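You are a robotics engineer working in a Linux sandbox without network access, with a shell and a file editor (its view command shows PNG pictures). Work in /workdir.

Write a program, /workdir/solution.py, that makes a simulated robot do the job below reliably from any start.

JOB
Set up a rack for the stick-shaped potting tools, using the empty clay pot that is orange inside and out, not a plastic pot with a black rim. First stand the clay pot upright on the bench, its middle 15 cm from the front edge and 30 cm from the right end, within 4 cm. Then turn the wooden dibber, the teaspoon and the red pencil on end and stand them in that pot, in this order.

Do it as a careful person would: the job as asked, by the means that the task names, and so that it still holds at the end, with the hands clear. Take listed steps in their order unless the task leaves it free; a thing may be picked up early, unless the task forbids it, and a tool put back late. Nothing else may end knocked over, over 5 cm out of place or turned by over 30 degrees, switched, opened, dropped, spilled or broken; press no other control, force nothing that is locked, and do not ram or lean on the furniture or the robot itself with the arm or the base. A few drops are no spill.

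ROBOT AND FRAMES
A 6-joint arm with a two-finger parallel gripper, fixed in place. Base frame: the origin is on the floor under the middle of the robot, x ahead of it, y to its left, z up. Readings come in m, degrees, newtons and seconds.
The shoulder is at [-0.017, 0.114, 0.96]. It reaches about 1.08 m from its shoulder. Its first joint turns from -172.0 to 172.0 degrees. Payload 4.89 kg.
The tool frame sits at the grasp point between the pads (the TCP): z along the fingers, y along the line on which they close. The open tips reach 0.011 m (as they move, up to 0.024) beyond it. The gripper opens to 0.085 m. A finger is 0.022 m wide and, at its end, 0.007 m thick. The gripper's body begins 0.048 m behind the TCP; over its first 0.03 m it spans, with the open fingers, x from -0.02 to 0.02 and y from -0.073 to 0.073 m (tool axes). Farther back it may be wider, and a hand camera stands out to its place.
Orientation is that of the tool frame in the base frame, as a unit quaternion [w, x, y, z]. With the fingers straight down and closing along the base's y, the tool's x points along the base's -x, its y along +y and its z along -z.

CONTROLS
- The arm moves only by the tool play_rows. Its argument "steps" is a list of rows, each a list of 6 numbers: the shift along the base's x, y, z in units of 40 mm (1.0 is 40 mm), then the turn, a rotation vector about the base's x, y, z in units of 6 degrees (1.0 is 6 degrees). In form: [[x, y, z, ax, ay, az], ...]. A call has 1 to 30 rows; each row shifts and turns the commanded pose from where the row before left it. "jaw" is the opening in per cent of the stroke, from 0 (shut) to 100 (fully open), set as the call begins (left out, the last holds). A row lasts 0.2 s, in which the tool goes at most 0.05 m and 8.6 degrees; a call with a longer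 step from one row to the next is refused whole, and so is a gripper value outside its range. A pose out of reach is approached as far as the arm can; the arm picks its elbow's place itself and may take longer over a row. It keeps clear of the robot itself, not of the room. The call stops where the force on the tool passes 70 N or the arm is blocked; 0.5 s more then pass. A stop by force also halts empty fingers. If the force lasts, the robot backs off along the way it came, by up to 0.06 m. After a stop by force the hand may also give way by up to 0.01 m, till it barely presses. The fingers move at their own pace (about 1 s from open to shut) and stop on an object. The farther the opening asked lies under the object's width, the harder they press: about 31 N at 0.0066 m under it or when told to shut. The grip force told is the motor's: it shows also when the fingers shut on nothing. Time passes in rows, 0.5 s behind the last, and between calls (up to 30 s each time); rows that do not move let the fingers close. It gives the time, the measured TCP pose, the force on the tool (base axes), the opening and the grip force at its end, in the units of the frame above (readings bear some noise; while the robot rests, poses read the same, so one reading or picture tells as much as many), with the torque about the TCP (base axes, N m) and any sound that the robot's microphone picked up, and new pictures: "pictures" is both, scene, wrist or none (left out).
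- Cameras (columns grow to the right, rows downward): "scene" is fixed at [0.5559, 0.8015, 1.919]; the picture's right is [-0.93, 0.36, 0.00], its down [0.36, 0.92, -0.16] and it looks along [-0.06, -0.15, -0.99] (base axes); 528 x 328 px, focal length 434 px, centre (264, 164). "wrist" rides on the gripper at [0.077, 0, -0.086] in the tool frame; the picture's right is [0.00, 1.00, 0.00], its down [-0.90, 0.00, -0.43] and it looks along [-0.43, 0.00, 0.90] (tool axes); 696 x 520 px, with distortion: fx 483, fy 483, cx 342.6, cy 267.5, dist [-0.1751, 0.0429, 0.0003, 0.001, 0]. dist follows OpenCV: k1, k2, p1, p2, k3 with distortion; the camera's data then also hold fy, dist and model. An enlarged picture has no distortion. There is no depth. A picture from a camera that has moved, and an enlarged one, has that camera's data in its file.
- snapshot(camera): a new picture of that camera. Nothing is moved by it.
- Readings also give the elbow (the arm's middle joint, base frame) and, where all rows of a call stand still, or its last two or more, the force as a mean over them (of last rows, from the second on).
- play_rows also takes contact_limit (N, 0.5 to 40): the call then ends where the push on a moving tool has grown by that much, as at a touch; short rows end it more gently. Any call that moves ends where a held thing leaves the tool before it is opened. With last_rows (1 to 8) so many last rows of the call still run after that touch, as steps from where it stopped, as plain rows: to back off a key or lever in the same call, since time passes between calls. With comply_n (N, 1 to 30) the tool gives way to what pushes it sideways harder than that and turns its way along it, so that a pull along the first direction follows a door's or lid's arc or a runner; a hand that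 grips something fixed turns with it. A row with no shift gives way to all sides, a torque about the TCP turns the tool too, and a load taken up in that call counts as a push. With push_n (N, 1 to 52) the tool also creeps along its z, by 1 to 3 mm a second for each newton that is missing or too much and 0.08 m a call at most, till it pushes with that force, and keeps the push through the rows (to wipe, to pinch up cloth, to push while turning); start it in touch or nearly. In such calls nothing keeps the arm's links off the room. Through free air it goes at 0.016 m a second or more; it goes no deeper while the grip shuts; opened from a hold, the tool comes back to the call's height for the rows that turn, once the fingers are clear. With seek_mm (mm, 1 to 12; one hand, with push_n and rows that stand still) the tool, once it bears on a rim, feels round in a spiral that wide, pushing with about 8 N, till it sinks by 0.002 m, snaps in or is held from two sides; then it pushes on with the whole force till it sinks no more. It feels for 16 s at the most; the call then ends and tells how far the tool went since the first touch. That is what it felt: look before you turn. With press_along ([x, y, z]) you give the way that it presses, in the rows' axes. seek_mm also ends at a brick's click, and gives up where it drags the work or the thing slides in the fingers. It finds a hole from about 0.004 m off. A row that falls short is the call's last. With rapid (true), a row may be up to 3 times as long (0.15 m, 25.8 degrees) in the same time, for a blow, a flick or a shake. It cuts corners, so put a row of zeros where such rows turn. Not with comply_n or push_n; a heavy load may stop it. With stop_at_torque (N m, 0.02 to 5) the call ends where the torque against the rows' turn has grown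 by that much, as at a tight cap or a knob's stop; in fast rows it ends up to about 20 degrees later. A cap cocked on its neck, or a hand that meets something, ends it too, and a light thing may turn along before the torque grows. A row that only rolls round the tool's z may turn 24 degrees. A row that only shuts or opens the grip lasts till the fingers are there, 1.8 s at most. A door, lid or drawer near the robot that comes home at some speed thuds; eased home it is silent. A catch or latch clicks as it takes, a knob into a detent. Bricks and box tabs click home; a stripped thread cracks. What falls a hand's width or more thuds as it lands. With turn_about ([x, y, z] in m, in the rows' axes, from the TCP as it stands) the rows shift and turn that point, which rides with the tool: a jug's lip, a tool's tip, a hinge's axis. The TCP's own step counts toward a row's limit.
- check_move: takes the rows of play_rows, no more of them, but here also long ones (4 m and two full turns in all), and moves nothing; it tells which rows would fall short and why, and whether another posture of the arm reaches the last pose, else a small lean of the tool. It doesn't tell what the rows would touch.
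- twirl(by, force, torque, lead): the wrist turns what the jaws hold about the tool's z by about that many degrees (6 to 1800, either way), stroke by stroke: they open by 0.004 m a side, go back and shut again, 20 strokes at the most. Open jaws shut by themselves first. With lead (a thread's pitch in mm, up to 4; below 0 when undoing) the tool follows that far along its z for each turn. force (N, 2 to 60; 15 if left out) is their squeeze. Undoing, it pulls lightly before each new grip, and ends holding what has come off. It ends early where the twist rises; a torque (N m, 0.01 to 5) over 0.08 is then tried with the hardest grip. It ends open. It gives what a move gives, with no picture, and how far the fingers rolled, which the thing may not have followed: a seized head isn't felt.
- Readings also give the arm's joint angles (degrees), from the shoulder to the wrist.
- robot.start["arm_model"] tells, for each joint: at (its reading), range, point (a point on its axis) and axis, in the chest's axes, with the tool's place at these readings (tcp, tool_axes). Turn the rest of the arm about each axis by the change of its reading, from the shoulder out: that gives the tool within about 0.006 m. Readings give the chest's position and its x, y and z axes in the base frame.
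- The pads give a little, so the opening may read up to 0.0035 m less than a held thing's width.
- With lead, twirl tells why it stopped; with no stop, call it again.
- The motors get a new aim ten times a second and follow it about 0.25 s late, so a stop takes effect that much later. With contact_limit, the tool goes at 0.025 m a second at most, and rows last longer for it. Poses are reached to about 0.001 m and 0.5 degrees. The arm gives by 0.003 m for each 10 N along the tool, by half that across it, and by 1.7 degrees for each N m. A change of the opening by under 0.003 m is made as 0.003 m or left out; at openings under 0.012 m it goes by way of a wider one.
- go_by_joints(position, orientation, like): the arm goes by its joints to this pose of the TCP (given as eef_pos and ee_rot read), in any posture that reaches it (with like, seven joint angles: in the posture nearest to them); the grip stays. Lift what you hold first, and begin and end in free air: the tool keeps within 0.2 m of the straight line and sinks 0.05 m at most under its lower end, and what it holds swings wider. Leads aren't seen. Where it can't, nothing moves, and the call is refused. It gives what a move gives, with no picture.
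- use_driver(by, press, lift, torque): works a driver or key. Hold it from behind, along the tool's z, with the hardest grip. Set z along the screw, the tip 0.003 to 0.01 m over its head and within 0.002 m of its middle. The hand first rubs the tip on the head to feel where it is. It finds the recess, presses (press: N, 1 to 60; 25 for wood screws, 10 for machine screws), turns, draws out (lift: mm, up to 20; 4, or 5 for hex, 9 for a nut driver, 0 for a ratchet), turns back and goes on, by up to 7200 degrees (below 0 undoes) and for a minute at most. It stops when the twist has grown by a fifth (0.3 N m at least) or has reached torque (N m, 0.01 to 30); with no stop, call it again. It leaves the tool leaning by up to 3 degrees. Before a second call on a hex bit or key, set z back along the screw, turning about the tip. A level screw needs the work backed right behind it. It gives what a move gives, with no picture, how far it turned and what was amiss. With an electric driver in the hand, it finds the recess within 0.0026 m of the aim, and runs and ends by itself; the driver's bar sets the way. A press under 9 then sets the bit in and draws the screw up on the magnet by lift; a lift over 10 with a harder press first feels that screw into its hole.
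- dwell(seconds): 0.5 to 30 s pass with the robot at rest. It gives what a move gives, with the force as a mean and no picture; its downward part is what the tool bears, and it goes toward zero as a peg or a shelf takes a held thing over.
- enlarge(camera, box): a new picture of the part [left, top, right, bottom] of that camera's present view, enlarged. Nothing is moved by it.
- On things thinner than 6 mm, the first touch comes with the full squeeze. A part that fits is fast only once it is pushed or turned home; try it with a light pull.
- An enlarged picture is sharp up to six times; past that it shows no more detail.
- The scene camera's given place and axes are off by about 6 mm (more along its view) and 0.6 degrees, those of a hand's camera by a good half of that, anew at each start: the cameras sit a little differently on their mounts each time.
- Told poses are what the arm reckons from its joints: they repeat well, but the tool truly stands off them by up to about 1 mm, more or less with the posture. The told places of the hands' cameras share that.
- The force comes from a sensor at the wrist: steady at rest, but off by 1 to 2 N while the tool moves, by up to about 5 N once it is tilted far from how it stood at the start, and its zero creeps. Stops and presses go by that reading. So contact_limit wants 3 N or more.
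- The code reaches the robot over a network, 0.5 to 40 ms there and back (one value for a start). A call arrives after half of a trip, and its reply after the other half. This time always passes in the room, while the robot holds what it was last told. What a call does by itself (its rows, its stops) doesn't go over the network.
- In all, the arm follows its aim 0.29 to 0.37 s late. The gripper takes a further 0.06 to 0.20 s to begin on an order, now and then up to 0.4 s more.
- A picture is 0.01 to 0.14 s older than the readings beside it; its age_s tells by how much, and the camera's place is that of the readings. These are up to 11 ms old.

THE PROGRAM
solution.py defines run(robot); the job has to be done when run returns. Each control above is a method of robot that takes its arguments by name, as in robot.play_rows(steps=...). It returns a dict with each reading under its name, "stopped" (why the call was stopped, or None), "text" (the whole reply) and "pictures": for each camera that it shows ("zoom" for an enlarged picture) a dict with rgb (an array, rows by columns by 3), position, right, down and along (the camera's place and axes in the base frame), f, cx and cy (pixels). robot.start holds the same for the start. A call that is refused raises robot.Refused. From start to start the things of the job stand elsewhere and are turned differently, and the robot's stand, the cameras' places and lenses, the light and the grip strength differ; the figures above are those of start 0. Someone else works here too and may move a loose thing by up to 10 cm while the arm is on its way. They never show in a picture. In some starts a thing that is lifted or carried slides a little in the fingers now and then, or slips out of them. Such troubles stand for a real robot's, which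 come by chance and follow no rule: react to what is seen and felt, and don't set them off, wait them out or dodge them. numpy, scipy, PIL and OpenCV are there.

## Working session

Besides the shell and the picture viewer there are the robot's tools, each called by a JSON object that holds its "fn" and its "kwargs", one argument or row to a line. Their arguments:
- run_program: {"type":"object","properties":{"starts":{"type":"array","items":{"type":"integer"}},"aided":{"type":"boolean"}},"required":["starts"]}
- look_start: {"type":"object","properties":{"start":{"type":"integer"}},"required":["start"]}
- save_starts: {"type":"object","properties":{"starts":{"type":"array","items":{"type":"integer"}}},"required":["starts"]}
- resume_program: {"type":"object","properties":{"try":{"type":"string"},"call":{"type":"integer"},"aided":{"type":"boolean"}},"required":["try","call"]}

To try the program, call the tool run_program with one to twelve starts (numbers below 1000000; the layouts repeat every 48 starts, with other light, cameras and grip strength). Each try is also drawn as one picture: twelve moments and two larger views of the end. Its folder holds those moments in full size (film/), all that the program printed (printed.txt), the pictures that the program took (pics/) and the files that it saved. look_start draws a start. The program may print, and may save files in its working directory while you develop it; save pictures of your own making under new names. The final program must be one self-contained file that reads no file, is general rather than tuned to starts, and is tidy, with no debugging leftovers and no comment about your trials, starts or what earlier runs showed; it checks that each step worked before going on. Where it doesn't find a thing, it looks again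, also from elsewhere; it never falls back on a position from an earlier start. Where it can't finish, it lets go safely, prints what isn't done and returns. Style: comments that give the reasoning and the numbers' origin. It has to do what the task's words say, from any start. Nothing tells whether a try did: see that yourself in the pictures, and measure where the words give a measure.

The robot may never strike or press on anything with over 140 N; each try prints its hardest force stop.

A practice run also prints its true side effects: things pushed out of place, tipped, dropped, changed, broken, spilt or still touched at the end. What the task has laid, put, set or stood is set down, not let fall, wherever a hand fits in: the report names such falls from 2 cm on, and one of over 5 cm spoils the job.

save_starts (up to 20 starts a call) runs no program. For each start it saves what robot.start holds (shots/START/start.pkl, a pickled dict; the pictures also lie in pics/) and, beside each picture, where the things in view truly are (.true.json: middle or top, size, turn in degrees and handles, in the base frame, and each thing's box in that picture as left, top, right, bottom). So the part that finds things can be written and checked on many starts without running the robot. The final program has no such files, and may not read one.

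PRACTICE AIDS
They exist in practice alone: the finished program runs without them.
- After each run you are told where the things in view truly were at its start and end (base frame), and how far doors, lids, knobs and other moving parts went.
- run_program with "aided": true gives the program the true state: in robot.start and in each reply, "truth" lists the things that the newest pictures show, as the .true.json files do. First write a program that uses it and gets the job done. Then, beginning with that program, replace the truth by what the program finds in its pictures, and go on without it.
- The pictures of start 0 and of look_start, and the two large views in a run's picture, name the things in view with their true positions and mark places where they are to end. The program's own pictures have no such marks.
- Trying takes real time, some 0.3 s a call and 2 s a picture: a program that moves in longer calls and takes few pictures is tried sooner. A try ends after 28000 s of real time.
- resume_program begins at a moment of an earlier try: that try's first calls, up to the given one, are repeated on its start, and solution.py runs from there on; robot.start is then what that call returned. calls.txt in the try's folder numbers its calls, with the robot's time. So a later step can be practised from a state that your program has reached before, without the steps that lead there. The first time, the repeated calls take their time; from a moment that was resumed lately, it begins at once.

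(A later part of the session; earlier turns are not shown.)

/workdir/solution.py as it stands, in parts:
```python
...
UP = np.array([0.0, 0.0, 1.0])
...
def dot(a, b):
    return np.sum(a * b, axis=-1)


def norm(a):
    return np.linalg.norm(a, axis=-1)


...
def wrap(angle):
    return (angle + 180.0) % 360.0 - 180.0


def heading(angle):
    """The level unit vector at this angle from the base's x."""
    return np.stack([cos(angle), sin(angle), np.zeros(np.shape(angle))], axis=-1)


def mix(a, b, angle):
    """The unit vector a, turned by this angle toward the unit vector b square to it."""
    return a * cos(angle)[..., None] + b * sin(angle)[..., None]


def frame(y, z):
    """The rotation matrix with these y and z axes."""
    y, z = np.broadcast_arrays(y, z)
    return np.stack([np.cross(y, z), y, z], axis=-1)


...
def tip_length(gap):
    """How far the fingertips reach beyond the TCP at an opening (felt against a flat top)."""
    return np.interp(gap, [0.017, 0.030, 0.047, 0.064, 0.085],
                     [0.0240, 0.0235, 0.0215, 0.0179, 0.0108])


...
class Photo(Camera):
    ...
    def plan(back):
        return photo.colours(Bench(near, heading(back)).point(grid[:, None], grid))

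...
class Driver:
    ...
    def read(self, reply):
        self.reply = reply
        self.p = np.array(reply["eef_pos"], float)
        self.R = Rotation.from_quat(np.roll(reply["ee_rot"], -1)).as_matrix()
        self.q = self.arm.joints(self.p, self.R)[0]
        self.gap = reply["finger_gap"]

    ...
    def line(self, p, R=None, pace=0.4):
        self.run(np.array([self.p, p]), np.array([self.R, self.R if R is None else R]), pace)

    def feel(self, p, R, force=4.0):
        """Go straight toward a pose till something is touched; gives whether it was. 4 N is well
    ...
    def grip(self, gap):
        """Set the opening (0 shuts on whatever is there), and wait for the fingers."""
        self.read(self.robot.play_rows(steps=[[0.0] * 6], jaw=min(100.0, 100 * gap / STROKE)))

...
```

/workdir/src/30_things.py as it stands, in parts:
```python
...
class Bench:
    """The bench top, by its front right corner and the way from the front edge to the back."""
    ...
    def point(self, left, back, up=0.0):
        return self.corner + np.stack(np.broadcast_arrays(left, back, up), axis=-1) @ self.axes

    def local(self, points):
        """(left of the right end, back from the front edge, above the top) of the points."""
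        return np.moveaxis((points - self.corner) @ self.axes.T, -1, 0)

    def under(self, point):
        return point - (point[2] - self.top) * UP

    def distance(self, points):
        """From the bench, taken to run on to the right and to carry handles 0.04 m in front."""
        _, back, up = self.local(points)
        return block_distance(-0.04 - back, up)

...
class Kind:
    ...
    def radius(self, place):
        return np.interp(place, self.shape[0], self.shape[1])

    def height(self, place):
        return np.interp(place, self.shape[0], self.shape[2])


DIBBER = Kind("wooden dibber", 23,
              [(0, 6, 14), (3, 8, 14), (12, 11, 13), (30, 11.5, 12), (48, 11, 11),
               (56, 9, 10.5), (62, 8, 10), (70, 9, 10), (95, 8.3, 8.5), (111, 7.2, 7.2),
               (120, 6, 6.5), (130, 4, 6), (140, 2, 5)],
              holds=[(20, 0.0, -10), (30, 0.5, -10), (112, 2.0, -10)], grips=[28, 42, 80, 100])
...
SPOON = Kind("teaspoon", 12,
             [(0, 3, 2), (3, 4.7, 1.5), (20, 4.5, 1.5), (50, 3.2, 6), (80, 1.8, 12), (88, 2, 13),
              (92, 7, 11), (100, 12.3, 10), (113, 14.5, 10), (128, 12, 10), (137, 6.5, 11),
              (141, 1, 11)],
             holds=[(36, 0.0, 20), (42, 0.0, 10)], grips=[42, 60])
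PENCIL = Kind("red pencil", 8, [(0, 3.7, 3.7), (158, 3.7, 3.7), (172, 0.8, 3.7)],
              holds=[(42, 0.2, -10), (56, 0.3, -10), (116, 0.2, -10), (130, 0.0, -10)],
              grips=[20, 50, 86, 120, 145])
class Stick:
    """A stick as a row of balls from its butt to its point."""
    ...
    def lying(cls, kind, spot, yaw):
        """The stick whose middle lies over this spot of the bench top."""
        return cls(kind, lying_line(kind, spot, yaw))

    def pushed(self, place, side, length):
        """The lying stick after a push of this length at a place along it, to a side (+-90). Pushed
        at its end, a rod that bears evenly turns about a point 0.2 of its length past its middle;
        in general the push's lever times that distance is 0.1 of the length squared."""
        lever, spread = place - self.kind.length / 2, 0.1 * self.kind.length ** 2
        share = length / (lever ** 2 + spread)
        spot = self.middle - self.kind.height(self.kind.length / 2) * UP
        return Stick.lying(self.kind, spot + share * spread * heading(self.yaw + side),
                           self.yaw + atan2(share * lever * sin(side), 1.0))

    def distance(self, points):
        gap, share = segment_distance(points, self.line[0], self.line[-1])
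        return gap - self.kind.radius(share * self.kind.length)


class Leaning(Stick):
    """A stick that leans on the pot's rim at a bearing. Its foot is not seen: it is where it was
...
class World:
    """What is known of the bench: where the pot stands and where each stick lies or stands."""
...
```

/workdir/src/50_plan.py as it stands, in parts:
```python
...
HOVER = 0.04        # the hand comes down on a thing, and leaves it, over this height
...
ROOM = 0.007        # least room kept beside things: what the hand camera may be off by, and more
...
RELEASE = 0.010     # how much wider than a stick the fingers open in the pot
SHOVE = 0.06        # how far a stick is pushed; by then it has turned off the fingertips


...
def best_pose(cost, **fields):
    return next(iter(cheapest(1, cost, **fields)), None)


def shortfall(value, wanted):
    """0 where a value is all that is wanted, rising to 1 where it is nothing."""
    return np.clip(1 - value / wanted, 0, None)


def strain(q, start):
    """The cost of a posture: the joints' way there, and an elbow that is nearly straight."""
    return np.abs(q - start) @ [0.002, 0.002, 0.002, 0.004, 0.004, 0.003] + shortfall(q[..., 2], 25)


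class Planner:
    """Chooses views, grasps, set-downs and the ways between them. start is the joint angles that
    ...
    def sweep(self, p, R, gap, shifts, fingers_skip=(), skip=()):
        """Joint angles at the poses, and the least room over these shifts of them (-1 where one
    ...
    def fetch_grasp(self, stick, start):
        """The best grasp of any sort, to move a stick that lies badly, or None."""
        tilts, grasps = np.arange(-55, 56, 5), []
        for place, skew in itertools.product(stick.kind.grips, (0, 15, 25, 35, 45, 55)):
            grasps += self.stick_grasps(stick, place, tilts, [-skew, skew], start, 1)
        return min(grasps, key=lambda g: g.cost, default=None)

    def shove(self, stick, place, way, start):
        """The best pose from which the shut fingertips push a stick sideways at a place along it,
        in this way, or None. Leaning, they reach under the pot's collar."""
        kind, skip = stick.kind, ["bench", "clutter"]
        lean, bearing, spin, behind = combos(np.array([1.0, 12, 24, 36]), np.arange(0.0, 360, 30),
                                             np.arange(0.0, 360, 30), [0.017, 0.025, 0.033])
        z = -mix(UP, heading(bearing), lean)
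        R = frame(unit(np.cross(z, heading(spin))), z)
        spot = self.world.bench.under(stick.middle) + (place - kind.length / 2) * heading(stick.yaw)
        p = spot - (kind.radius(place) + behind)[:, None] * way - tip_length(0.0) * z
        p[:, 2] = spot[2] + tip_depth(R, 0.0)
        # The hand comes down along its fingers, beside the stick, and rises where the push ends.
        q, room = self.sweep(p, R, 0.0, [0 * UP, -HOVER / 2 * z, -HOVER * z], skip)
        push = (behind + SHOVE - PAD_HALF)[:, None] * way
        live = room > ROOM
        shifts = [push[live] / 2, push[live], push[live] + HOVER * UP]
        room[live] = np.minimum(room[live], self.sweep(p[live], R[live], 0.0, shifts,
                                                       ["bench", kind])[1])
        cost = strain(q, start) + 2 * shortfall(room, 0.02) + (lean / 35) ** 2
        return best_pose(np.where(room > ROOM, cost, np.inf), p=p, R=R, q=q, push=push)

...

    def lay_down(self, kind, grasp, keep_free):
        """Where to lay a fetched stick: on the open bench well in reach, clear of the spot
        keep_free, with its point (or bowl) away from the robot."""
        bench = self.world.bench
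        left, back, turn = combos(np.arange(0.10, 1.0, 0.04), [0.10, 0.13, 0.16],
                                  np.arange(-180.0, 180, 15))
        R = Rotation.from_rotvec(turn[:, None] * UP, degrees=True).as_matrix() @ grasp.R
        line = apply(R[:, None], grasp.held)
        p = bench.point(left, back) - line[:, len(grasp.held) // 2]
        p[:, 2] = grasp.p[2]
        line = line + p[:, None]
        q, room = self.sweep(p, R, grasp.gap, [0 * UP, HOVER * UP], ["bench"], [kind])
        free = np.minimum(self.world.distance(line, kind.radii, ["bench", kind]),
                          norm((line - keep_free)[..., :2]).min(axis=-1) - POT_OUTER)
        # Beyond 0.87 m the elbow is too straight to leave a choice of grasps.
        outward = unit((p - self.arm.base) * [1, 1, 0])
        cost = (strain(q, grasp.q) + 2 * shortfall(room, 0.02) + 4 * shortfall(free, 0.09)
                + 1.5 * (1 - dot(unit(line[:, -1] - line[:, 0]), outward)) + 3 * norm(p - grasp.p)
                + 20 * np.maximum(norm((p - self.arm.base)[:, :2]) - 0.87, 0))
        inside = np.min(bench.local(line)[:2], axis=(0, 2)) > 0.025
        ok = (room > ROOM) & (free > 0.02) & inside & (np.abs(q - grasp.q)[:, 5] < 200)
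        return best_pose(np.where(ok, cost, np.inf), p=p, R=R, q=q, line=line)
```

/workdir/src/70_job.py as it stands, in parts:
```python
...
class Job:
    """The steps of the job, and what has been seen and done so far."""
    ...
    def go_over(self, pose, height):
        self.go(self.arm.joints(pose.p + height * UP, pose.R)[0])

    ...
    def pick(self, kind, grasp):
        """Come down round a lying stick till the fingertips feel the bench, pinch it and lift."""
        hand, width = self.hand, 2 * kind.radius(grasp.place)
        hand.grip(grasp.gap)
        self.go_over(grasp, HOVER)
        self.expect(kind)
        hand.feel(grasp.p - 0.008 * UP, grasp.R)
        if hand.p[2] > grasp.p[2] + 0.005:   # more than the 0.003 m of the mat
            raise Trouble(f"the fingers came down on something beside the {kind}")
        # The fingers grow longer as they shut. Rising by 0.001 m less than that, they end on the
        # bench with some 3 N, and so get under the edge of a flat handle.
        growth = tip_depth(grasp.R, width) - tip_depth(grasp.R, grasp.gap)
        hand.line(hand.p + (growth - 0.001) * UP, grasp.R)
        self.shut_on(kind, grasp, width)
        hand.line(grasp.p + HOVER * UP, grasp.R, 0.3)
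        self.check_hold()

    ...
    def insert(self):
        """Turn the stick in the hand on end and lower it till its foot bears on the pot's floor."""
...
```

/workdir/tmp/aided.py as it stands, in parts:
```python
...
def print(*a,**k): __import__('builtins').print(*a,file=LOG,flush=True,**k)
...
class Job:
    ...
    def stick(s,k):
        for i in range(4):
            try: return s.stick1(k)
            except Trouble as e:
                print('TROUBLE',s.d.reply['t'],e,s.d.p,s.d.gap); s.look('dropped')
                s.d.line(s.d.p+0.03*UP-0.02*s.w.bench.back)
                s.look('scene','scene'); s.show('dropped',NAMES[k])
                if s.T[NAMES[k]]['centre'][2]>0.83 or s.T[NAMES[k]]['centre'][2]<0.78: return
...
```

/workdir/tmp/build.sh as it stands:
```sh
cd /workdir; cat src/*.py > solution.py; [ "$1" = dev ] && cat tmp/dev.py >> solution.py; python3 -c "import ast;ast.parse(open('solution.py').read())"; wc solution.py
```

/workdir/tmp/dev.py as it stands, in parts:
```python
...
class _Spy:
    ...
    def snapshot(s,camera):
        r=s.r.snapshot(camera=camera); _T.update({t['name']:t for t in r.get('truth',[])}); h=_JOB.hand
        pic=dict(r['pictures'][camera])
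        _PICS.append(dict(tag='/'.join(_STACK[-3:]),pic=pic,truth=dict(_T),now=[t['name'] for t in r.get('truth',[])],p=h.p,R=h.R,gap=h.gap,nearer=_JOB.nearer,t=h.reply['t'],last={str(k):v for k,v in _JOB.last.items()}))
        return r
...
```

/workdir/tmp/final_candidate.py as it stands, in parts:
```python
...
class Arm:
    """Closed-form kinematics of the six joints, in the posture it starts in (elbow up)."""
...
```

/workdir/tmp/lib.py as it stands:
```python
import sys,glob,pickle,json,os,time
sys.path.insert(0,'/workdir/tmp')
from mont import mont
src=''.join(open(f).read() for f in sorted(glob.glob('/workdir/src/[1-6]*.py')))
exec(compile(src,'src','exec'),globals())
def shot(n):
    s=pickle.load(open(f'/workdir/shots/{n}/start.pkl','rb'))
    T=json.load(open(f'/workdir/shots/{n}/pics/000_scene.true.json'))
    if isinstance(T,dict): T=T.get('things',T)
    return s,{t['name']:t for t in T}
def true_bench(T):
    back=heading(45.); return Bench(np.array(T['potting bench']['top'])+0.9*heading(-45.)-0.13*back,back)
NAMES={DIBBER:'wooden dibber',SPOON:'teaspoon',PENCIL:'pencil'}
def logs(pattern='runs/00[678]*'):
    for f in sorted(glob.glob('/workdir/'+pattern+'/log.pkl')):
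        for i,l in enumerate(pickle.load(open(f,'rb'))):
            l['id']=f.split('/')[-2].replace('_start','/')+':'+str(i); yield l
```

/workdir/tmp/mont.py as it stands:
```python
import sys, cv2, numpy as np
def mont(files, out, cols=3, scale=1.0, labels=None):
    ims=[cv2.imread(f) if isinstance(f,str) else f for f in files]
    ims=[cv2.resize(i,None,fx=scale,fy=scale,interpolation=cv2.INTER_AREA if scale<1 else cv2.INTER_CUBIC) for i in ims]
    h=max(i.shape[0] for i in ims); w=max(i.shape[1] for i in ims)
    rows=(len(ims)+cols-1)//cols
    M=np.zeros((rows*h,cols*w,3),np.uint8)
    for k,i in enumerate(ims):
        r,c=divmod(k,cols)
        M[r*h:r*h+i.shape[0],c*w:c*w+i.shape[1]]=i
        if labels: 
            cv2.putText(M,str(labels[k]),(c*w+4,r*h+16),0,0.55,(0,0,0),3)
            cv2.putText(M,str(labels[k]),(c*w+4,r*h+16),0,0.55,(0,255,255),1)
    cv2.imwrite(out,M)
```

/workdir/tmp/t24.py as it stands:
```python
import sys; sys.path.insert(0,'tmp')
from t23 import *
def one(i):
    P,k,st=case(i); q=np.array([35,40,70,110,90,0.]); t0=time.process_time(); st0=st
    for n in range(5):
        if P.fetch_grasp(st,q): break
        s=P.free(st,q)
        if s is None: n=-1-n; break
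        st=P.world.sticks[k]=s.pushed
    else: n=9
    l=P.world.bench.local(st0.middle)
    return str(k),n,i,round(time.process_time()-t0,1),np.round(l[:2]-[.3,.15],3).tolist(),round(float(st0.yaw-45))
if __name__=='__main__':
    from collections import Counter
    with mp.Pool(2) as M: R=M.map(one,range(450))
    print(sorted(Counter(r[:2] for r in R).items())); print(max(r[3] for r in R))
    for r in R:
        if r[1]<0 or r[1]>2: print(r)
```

```bash
cd /workdir; python3 - <<'E'
s=open('src/50_plan.py').read()
a=s[s.index("    def shove(self"):s.index("    def lay_down(self")]
s=s.replace(a,'''    def drags(self, stick, length, start):
        """The best way to press on a lying stick with the shut fingertips and draw it this far
        along itself, or None. The hand's narrow side then faces whatever lies beside the stick."""
        kind, ahead = stick.kind, heading(stick.yaw)
        place, tilt, side = combos(kind.places[2:-3:2], np.arange(-50.0, 51, 10), [1, -1])
        z = mix(-UP, ahead, tilt)
        R = frame(side[:, None] * mix(ahead, UP, tilt), z)
        # The fingertips' lower edge, 0.007 m from their middle, lies across the stick's back.
        back = kind.height(place) + np.minimum(kind.radius(place), kind.thickness / 2)
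        edge = (self.world.bench.under(stick.middle) + np.outer(place - kind.length / 2, ahead)
                + np.outer(back, UP))
        p = edge - tip_length(0.0) * z + (0.007 * np.sign(tilt))[:, None] * mix(ahead, UP, tilt)
        pull = length * ahead
        q, room = self.sweep(p, R, 0.0, [0 * UP, HOVER * UP, pull / 2, pull, pull + HOVER * UP],
                             ["bench", kind])
        cost = strain(q, start) + 2 * shortfall(room, 0.02) + (tilt / 35) ** 2
        return best_pose(np.where(room > ROOM, cost, np.inf), p=p, R=R, q=q,
                         pull=np.tile(pull, (len(p), 1)), place=place, tilt=tilt)

    def free(self, stick, start):
        """The best drag for a stick that lies where no grasp fits, or None: one after which it can
        be grasped, or else the one that gets it farthest from the pot."""
        kind, drags = stick.kind, []
        for length in (0.04, -0.04, 0.07, -0.07, 0.10, -0.10, 0.13, -0.13):
            drawn = Stick(kind, stick.line + length * heading(stick.yaw))
            way = np.linspace(stick.line, drawn.line, 6)[1:]
            if (self.world.distance(way, kind.radii, ["bench", kind]).min() < -0.004
                    or self.world.bench.local(drawn.middle)[:2].min() < 0.04):
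                continue
            drag = self.drags(stick, length, start)
            if drag is not None:
                grasp = self.fetch_grasp(drawn, start)
                drag.cost += grasp.cost if grasp else 40 - 100 * norm(drawn.middle - self.world.pot)
                drag.pushed = drawn
                drags.append(drag)
        return min(drags, key=lambda drag: drag.cost, default=None)

''')
s=s.replace("SHOVE = 0.06        # how far a stick is pushed; by then it has turned off the fingertips\n","")
open('src/50_plan.py','w').write(s)
s=open('src/30_things.py').read()
a=s[s.index("    def pushed(self"):s.index("    def distance(self, points):\n        gap, share")]
open('src/30_things.py','w').write(s.replace(a,''))
s=open('src/70_job.py').read()
s=s.replace("hand.line(grasp.p + HOVER * UP, grasp.R, 0.3)","hand.line(grasp.p_up, grasp.R, 0.3)")
open('src/70_job.py','w').write(s)
E
time python3 tmp/t24.py; sh tmp/build.sh; cat >> solution.py <<'E'

def run(robot):
    job=Job(robot); hand=job.hand; T={t['name']:t for t in robot.start['truth']}; back=heading(45.)
    b=job.world.bench=Bench(np.array(T['potting bench']['top'])+0.9*heading(-45.)-0.13*back,back)
    job.world.pot=b.under(np.array(T['clay pot']['centre'])); rng=np.random.default_rng(1)
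    N={DIBBER:'wooden dibber',SPOON:'teaspoon',PENCIL:'pencil'}
    for k,n in N.items(): job.world.sticks[k]=Stick.lying(k,b.under(np.array(T[n]['centre'])),T[n]['yaw'])
    global combos
    c0=combos
    for k,n in N.items():
        t=T[n]; out=[]
        for i,(pl,ti) in enumerate([(2,0),(16,-20),(4,20),(14,-40),(2,40),(16,0),(8,-20),(16,30)]):
            st=Stick.lying(k,b.under(np.array(t['centre'])+rng.uniform(-.003,.003,3)),t['yaw']+rng.uniform(-2,2)); job.world.sticks[k]=st
            L=0.07*(-1 if i%2==0 else 1)
            combos=lambda a,b_,c: c0([k.places[pl]],[float(ti)],c)
            g=job.plan.drags(st,L,hand.q); combos=c0
            if not g: out.append('none'); continue
            hand.grip(0.); job.go_over(g,0.02); hit=hand.feel(g.p-.014*UP,g.R); dz=hand.p[2]-g.p[2]
            hand.line(hand.p-.0015*UP,g.R); f0=hand.reply['force'][2]
            try: hand.line(hand.p+g.pull-.0005*UP,g.R,0.2)
            except Trouble as e: out.append(str(e)[:40])
            f1=np.round(hand.reply['force'])
            hand.line(hand.p+.05*UP); hand.grip(.085)
            t2={x['name']:x for x in robot.snapshot(camera='wrist')['truth']}.get(n) or {x['name']:x for x in robot.snapshot(camera='scene')['truth']}[n]
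            d=np.array(t2['centre'])-t['centre']; out.append(f"({1000*k.places[pl]:.0f},{ti}) dz{1000*dz:.0f} F{f0:.0f},{f1[2]:.0f} d{1000*dot(d,heading(float(t['yaw'])))*np.sign(L):.0f},{1000*dot(d,heading(t['yaw']+90.)):.0f} y{wrap(t2['yaw']-t['yaw']):.0f}"); t=t2
        job.world.sticks[k]=Stick.lying(k,b.under(np.array(t['centre'])),t['yaw'])
        print(k,' | '.join(out))
E
```

```text
[(('red pencil', -1), 14), (('red pencil', 0), 135), (('red pencil', 1), 1), (('teaspoon', -1), 14), (('teaspoon', 0), 113), (('teaspoon', 1), 23), (('wooden dibber', -1), 11), (('wooden dibber', 0), 131), (('wooden dibber', 1), 8)]
1.5
('wooden dibber', -1, 6, 0.1, [-0.063, 0.054], -177)
('red pencil', -1, 11, 0.3, [0.001, 0.045], -64)
('teaspoon', -1, 16, 0.1, [0.048, 0.008], -181)
('wooden dibber', -1, 21, 0.1, [-0.007, 0.087], -60)
('red pencil', -1, 29, 0.2, [0.002, 0.072], -38)
('teaspoon', -1, 37, 0.1, [-0.071, 0.055], -22)
('red pencil', -1, 44, 0.2, [0.03, 0.125], -96)
('teaspoon', -1, 49, 0.1, [-0.008, 0.095], -84)
('wooden dibber', -1, 54, 0.1, [-0.024, 0.098], 119)
('teaspoon', -1, 64, 0.1, [-0.04, 0.084], -100)
('red pencil', -1, 65, 0.2, [-0.062, 0.027], -191)
('teaspoon', -1, 76, 0.1, [0.066, 0.011], 23)
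('red pencil', -1, 77, 0.2, [-0.025, 0.114], 90)
('red pencil', -1, 86, 0.2, [0.011, 0.079], 54)
('teaspoon', -1, 88, 0.1, [0.016, 0.051], 68)
('teaspoon', -1, 106, 0.1, [0.053, 0.017], 24)
('wooden dibber', -1, 108, 0.1, [0.053, 0.06], -18)
('wooden dibber', -1, 111, 0.1, [0.016, 0.056], -223)
('red pencil', -1, 113, 0.2, [0.011, 0.073], 55)
('teaspoon', -1, 118, 0.1, [0.039, 0.062], -214)
('wooden dibber', -1, 144, 0.1, [-0.046, 0.107], 63)
('wooden dibber', -1, 162, 0.1, [0.05, 0.088], -118)
('wooden dibber', -1, 180, 0.1, [0.021, 0.061], -215)
('wooden dibber', -1, 192, 0.1, [-0.017, 0.098], 80)
('red pencil', -1, 218, 0.3, [-0.001, 0.065], -143)
('teaspoon', -1, 235, 0.1, [-0.007, 0.044], -83)
('teaspoon', -1, 250, 0.1, [0.027, 0.037], -37)
('red pencil', -1, 269, 0.2, [-0.003, 0.123], -95)
('wooden dibber', -1, 276, 0.1, [-0.047, 0.109], 64)
('wooden dibber', -1, 297, 0.1, [0.008, 0.075], -35)
('teaspoon', -1, 322, 0.1, [0.055, 0.048], -197)
('teaspoon', -1, 334, 0.1, [-0.043, 0.005], -176)
('red pencil', -1, 344, 0.2, [0.045, 0.076], -115)
('teaspoon', -1, 346, 0.1, [-0.003, 0.046], 66)
('red pencil', -1, 365, 0.2, [-0.012, 0.11], -88)
('red pencil', -1, 377, 0.2, [0.036, 0.055], -200)
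('teaspoon', -1, 388, 0.1, [-0.024, 0.072], 22)
('red pencil', -1, 437, 0.2, [-0.009, 0.125], 89)
('red pencil', -1, 446, 0.3, [-0.036, 0.031], -143)
 1459  9510 74738 solution.py
real	0m45.202s
user	1m28.902s
sys	0m0.193s
```

{"fn": "run_program", "kwargs": {
  "starts": [6,12],
  "aided": true
}}

```text
start 6: the program ran to its end; ended at 207 s after 104 calls; force stops 0; side effects: spoon on the floor; picture: runs/025_start6/film.png
truly, at the start (base frame, m): clay pot middle [0.619, 0.646, 0.85], turned -11.0 degrees; potting bench top [0.29, 0.926, 0.8], turned -45.0 degrees; wooden dibber middle [0.346, 0.89, 0.81], turned -57.0 degrees; teaspoon middle [0.841, 0.302, 0.807], turned -168.0 degrees; pencil middle [0.529, 0.813, 0.805], turned -178.0 degrees
truly, at the end (base frame, m): clay pot middle [0.619, 0.646, 0.85], turned -11.0 degrees; potting bench top [0.29, 0.926, 0.8], turned -45.0 degrees; wooden dibber middle [0.365, 0.857, 0.81], turned -70.0 degrees; pencil middle [0.511, 0.813, 0.804], turned -179.0 degrees; plant label middle [0.632, 0.845, 0.804], turned -35.0 degrees; mister trigger middle [0.802, 0.808, 0.933], turned to -0.0 degrees (shut 0.0, open 20.0); mister nozzle middle [0.796, 0.813, 0.974], turned to 90.0 degrees (shut 0.0, open 90.0); plant mister middle [0.833, 0.776, 0.868], turned -45.0 degrees; spray head middle [0.829, 0.781, 0.896], turned -45.0 degrees; cloth drawer middle [0.708, 0.595, 0.689], slid to 0.0 (shut 0.0, open 0.3); plant pot middle [0.495, 1.131, 0.846], turned -45.0 degrees; label drawer middle [0.333, 0.97, 0.689], slid to 0.0 (shut 0.0, open 0.3); watering can middle [0.884, 1.011, 0.897], turned -135.0 degrees; pot saucer middle [0.909, 0.612, 0.812], turned -45.0 degrees
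truly, parts that move: label drawer slides from 0 (shut) to 300 (open) mm: 0 at the start, 0 to 0 on the way, 0 at the end; mister trigger turns from 0 (shut) to 20 (open) degrees: -0 at the start, -0 to -0 on the way, -0 at the end; mister nozzle turns from 0 (shut) to 90 (open) degrees: 90 at the start, 90 to 90 on the way, 90 at the end; cloth drawer slides from 0 (shut) to 300 (open) mm: 0 at the start, 0 to 0 on the way, 0 at the end; propagator switch turns from -12 (shut) to 12 (open) degrees: -12 at the start, -12 to -12 on the way, -12 at the end
wooden dibber none | (112,-20) dz-0 F4,1 d1,0 y-1 | none | (98,-40) dz-1 F5,4 d70,0 y0 | none | (112,0) dz1 F4,0 d35,1 y0 | (56,-20) dz1 F5,7 d68,1 y0 | none
teaspoon none | (113,-20) dz-9 F2,-0 d162,-207 y135 | (28,20) dz-8 F2,3 d-0,0 y0 | (99,-40) dz-14 F2,1 d0,0 y0 | (14,40) dz-8 F2,3 d-0,0 y0 | (113,0) dz-13 F0,0 d0,0 y0 | (56,-20) dz-11 F6,7 d-0,0 y0 | (113,30) dz-14 F-1,-1 d0,0 y0
red pencil none | none | none | (120,-40) dz-1 F2,2 d55,3 y-1 | none | none | (69,-20) dz-1 F3,5 d37,-4 y0 | none

start 12: the program ran to its end; ended at 264 s after 137 calls; force stops 0; side effects: dibber on the floor; picture: runs/025_start12/film.png
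truly, at the start (base frame, m): clay pot middle [0.709, 0.672, 0.85], turned -125.0 degrees; potting bench top [0.29, 0.926, 0.8], turned -45.0 degrees; wooden dibber middle [0.158, 0.956, 0.81], turned -138.0 degrees; teaspoon middle [0.812, 0.289, 0.807], turned 102.0 degrees; pencil middle [0.489, 0.732, 0.804], turned 30.0 degrees
truly, at the end (base frame, m): clay pot middle [0.709, 0.672, 0.85], turned -125.0 degrees; potting bench top [0.29, 0.926, 0.8], turned -45.0 degrees; teaspoon middle [0.805, 0.323, 0.807], turned 90.0 degrees; pencil middle [0.45, 0.695, 0.804], turned 30.0 degrees; plant label middle [0.632, 0.845, 0.804], turned -35.0 degrees; mister nozzle middle [0.796, 0.813, 0.974], turned to 90.0 degrees (shut 0.0, open 90.0); plant mister middle [0.833, 0.776, 0.868], turned -45.0 degrees; spray head middle [0.829, 0.781, 0.896], turned -45.0 degrees; plant pot middle [0.495, 1.131, 0.846], turned -45.0 degrees; propagator switch middle [0.907, 0.824, 0.834], turned to -12.0 degrees (shut -12.0, open 12.0); pot saucer middle [0.909, 0.612, 0.812], turned -45.0 degrees; watering can middle [0.884, 1.011, 0.897], turned -135.0 degrees
truly, parts that move: label drawer slides from 0 (shut) to 300 (open) mm: 0 at the start, 0 to 0 on the way, 0 at the end; cloth drawer slides from 0 (shut) to 300 (open) mm: 0 at the start, 0 to 0 on the way, 0 at the end; thermostat dial turns from -90 (shut) to 90 (open) degrees: -90 at the start, -90 to -90 on the way, -90 at the end; mister nozzle turns from 0 (shut) to 90 (open) degrees: 90 at the start, 90 to 90 on the way, 90 at the end; propagator switch turns from -12 (shut) to 12 (open) degrees: -12 at the start, -12 to -12 on the way, -12 at the end
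wooden dibber none | (112,-20) dz0 F3,-1 d1,0 y0 | none | (98,-40) dz-1 F1,-2 d39,-0 y1 | none | (112,0) dz-13 F2,0 d-135,-27 y-117 | none | none
teaspoon (14,0) dz-2 F4,-0 d56,2 y0 | (113,-20) dz-9 F2,3 d64,-1 y-3 | (28,20) dz-2 F5,0 d55,1 y-2 | (99,-40) dz-5 F1,5 d70,5 y-4 | (14,40) dz-4 F4,-1 d56,2 y1 | (113,0) dz-7 F2,4 d70,-4 y0 | (56,-20) dz-1 F4,2 d70,1 y-3 | (113,30) dz-10 F3,2 d67,2 y-1
red pencil (17,0) dz1 F4,5 d64,-0 y0 | none | (34,20) dz-1 F3,-0 d53,-3 y-2 | none | (17,40) dz-15 F-2,-2 d1,-0 y0 | (138,0) dz0 F3,8 d55,-2 y0 | (69,-20) dz-0 F4,1 d39,-1 y-1 | (138,30) dz-1 F2,6 d51,-4 y3
```

```bash
cd /workdir; cat > tmp/t25.py <<'E'
import sys; sys.path.insert(0,'tmp')
from lib import *
import multiprocessing as mp
def case(i):
    rng=np.random.default_rng(i); s,T=shot(i%32); arm=Arm(s); w=World(true_bench(T)); P=Planner(arm,w); w.pot=w.bench.point(.3,.15)
    ks=(DIBBER,SPOON,PENCIL); k=ks[i%3]
    for o in ks:
        t=T.get(NAMES[o])
        if t: w.sticks[o]=Stick.lying(o,w.bench.under(np.array(t['centre'])),t['yaw'])
    if k not in w.sticks: return None
    if k is not DIBBER: w.sticks[DIBBER]=Leaning(DIBBER,w.pot,rng.choice([320,100])+rng.uniform(-20,20),True)
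    if k is PENCIL: w.sticks[SPOON]=Leaning(SPOON,w.pot,rng.uniform(0,60),True)
    s0=w.sticks[k]
    for _ in range(200):
        st=Stick.lying(k,w.bench.under(s0.middle)+rng.uniform(.05,.10)*heading(rng.uniform(0,360)),s0.yaw+rng.uniform(-20,20)); L=w.bench.local(st.line)
        if w.distance(st.line,k.radii,['bench',k])>0.003 and L[:2].min()>0.005: break
    else: return None
    w.sticks[k]=st
    return P,k,st
def one(i):
    c=case(i)
    if c is None: return 'x',0,i
    P,k,st=c; q=np.array([35,40,70,110,90,0.]); st0=st
    for n in range(5):
        if P.fetch_grasp(st,q): break
        s=P.free(st,q)
        if s is None: n=-1-n; break
        st=P.world.sticks[k]=s.pushed
    else: n=9
    l=P.world.bench.local(st0.middle)
    return str(k),n,i,np.round(l[:2]-[.3,.15],3).tolist(),round(float(wrap(st0.yaw-45))),round(float(norm((st0.middle-P.arm.base)[:2])),2),{str(o)[-3:]:round(float(x.distance(st0.line).min()),3) for o,x in P.world.sticks.items() if o is not k and x.distance(st0.line).min()<.05}
if __name__=='__main__':
    from collections import Counter
    with mp.Pool(2) as M: R=M.map(one,range(1500))
    print(sorted(Counter(r[:2] for r in R).items()))
    for r in sorted(R):
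        if r[1]!=0: print(*r)
E
time python3 tmp/t25.py
```

```text
[(('red pencil', -1), 6), (('red pencil', 0), 494), (('teaspoon', -1), 14), (('teaspoon', 0), 483), (('teaspoon', 1), 2), (('teaspoon', 9), 1), (('wooden dibber', -1), 24), (('wooden dibber', 0), 472), (('wooden dibber', 1), 4)]
red pencil -1 128 [0.44, 0.153] -97 1.09 {}
red pencil -1 416 [0.46, 0.165] -89 1.11 {}
red pencil -1 512 [0.486, 0.141] -110 1.1 {}
red pencil -1 800 [0.432, 0.167] -83 1.1 {}
red pencil -1 1280 [0.537, 0.114] -87 1.09 {}
red pencil -1 1472 [0.508, 0.163] -102 1.12 {}
teaspoon -1 28 [-0.103, 0.104] 71 0.95 {}
teaspoon -1 88 [-0.098, 0.053] -29 0.96 {'ber': 0.04}
teaspoon -1 184 [-0.053, -0.007] -26 0.89 {'ber': 0.034}
teaspoon -1 277 [-0.045, 0.027] -4 0.82 {'ber': 0.025}
teaspoon -1 493 [-0.188, 0.111] 92 0.99 {}
teaspoon -1 589 [-0.124, 0.101] 100 0.97 {}
teaspoon -1 604 [-0.164, 0.121] 99 0.98 {}
teaspoon -1 760 [-0.047, -0.002] -29 0.9 {'ber': 0.025}
teaspoon -1 781 [-0.212, 0.112] 80 1.0 {}
teaspoon -1 796 [-0.137, 0.103] 75 0.96 {}
teaspoon -1 1240 [-0.078, 0.068] -24 0.97 {'ber': 0.034}
teaspoon -1 1261 [-0.162, 0.117] 90 0.99 {}
teaspoon -1 1468 [-0.145, 0.113] 98 0.97 {}
teaspoon -1 1495 [-0.227, 0.088] -126 1.02 {}
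teaspoon 1 223 [-0.072, -0.035] -148 0.82 {'ber': 0.028}
teaspoon 1 469 [-0.081, 0.056] -1 0.85 {}
teaspoon 9 862 [-0.143, 0.114] 93 0.94 {}
wooden dibber -1 237 [0.554, 0.167] -108 1.1 {}
wooden dibber -1 309 [0.656, 0.134] 134 1.1 {}
wooden dibber -1 354 [0.726, 0.051] 18 1.15 {}
wooden dibber -1 405 [0.725, 0.16] 123 1.16 {}
wooden dibber -1 429 [0.534, 0.163] -88 1.09 {}
wooden dibber -1 471 [0.585, 0.054] -62 1.08 {'cil': 0.042}
wooden dibber -1 525 [0.525, 0.169] -116 1.09 {}
wooden dibber -1 609 [0.657, 0.14] -104 1.1 {}
wooden dibber -1 663 [0.627, 0.051] -37 1.1 {}
wooden dibber -1 738 [0.671, 0.066] 14 1.13 {}
wooden dibber -1 759 [0.687, 0.006] -39 1.09 {}
wooden dibber -1 789 [0.709, 0.123] 120 1.12 {}
wooden dibber -1 855 [0.73, 0.005] -27 1.12 {}
wooden dibber -1 909 [0.649, 0.13] -100 1.11 {}
wooden dibber -1 951 [0.718, 0.018] -27 1.12 {}
wooden dibber -1 1047 [0.704, -0.024] -54 1.08 {}
wooden dibber -1 1077 [0.639, 0.164] 104 1.11 {}
wooden dibber -1 1101 [0.541, 0.184] -83 1.11 {}
wooden dibber -1 1143 [0.718, 0.028] -64 1.13 {}
wooden dibber -1 1197 [0.524, 0.158] -107 1.08 {}
wooden dibber -1 1293 [0.632, 0.175] -84 1.14 {}
wooden dibber -1 1335 [0.633, 0.072] -35 1.12 {}
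wooden dibber -1 1461 [0.698, 0.13] 104 1.12 {}
wooden dibber -1 1473 [0.635, 0.15] -97 1.1 {}
wooden dibber 1 162 [0.737, 0.015] 36 1.13 {}
wooden dibber 1 252 [0.61, -0.09] -74 0.93 {'cil': 0.011}
wooden dibber 1 642 [0.701, 0.033] 48 1.12 {}
wooden dibber 1 1218 [0.773, 0.001] 33 1.14 {}
real	2m21.151s
user	4m38.839s
sys	0m0.493s
```

```bash
cd /workdir && ls -la && ls -la src tmp | head -100 && md5sum solution.py tmp/final_candidate.py && wc -l src/* tmp/final_candidate.py && cat tmp/build.sh
```

```text
total 108
drwxr-xr-x   8 agent agent  4096 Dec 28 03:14 .
drwxr-xr-x  22 root  root   4096 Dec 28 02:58 ..
drwxr-xr-x   2 agent agent  4096 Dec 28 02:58 pics
drwxr-xr-x 104 agent agent  4096 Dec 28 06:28 runs
drwxr-xr-x  34 agent agent  4096 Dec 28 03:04 shots
-rw-r--r--   1 agent agent 76668 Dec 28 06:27 solution.py
drwxr-xr-x   2 agent agent  4096 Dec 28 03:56 src
drwxr-xr-x   3 agent agent  4096 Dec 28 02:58 start0
drwxr-xr-x   3 agent agent  4096 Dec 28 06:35 tmp
src:
total 92
drwxr-xr-x 2 agent agent  4096 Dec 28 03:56 .
drwxr-xr-x 8 agent agent  4096 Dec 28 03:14 ..
-rw-r--r-- 1 agent agent  2457 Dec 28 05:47 10_geometry.py
-rw-r--r-- 1 agent agent  6064 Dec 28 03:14 20_arm.py
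-rw-r--r-- 1 agent agent  7446 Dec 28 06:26 30_things.py
-rw-r--r-- 1 agent agent 14615 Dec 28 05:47 40_sight.py
-rw-r--r-- 1 agent agent 19395 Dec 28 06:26 50_plan.py
-rw-r--r-- 1 agent agent  3900 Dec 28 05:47 60_move.py
-rw-r--r-- 1 agent agent 20861 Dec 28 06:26 70_job.py

tmp:
total 20220
drwxr-xr-x 3 agent agent    4096 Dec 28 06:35 .
drwxr-xr-x 8 agent agent    4096 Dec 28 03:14 ..
-rw-r--r-- 1 agent agent 1579323 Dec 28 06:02 a.png
-rw-r--r-- 1 agent agent    7409 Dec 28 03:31 aided.py
-rw-r--r-- 1 agent agent  953023 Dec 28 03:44 b.png
-rw-r--r-- 1 agent agent    1008 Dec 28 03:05 bench.py
-rw-r--r-- 1 agent agent     168 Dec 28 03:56 build.sh
-rw-r--r-- 1 agent agent 2189625 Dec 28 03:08 c.png
-rw-r--r-- 1 agent agent    4256 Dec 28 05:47 dev.py
-rw-r--r-- 1 agent agent   72159 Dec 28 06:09 final_candidate.py
-rw-r--r-- 1 agent agent     869 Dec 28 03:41 lib.py
-rw-r--r-- 1 agent agent   17431 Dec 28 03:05 list.txt
-rw-r--r-- 1 agent agent     718 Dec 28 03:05 mont.py
-rw-r--r-- 1 agent agent 3391701 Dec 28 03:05 sc0.png
-rw-r--r-- 1 agent agent 3579225 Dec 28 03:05 sc12.png
-rw-r--r-- 1 agent agent 2297694 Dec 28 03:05 sc24.png
-rw-r--r-- 1 agent agent     298 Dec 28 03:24 sheet.py
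-rw-r--r-- 1 agent agent   71279 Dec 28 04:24 sol_keep.py
drwxr-xr-x 2 agent agent    4096 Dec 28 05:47 src_bak
-rw-r--r-- 1 agent agent    1057 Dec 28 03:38 summ.py
-rw-r--r-- 1 agent agent    1313 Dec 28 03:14 t1.py
-rw-r--r-- 1 agent agent     925 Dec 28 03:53 t10.py
-rw-r--r-- 1 agent agent     749 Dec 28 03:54 t11.py
-rw-r--r-- 1 agent agent     797 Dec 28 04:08 t12.py
-rw-r--r-- 1 agent agent    1026 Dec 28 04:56 t13.py
-rw-r--r-- 1 agent agent     746 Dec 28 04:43 t13b.py
-rw-r--r-- 1 agent agent     473 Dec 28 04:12 t14.py
-rw-r--r-- 1 agent agent    1523 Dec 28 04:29 t15.py
-rw-r--r-- 1 agent agent     786 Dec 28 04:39 t16.py
-rw-r--r-- 1 agent agent   53836 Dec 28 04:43 t17.pkl
-rw-r--r-- 1 agent agent    1613 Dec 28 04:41 t17.py
-rw-r--r-- 1 agent agent    1049 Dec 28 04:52 t18.py
-rw-r--r-- 1 agent agent    1470 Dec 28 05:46 t19.py
-rw-r--r-- 1 agent agent    1714 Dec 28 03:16 t2.py
-rw-r--r-- 1 agent agent    2160 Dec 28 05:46 t20.py
-rw-r--r-- 1 agent agent    1078 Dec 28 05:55 t21.py
-rw-r--r-- 1 agent agent     306 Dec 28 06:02 t22.py
-rw-r--r-- 1 agent agent    1487 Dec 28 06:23 t23.py
-rw-r--r-- 1 agent agent     724 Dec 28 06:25 t24.py
-rw-r--r-- 1 agent agent    1791 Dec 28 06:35 t25.py
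-rw-r--r-- 1 agent agent     518 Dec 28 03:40 t3.py
-rw-r--r-- 1 agent agent     754 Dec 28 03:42 t4.py
-rw-r--r-- 1 agent agent     404 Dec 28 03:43 t5.py
-rw-r--r-- 1 agent agent    1719 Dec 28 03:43 t6.py
-rw-r--r-- 1 agent agent    1778 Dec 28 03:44 t7.py
-rw-r--r-- 1 agent agent     918 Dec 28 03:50 t8.py
-rw-r--r-- 1 agent agent     890 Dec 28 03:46 t9.py
-rw-r--r-- 1 agent agent    1082 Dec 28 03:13 util.py
-rw-r--r-- 1 agent agent 2391982 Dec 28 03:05 wr0.png
-rw-r--r-- 1 agent agent 2351637 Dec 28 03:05 wr12.png
-rw-r--r-- 1 agent agent 1568441 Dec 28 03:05 wr24.png
7128447a06aa3a354ec31b08be88a81d  solution.py
ec082addfb2b4b20e7cb732e174bd8db  tmp/final_candidate.py
    82 src/10_geometry.py
   114 src/20_arm.py
   165 src/30_things.py
   261 src/40_sight.py
   327 src/50_plan.py
    85 src/60_move.py
   425 src/70_job.py
  1419 tmp/final_candidate.py
  2878 total
cd /workdir; cat src/*.py > solution.py; [ "$1" = dev ] && cat tmp/dev.py >> solution.py; python3 -c "import ast;ast.parse(open('solution.py').read())"; wc solution.py
```

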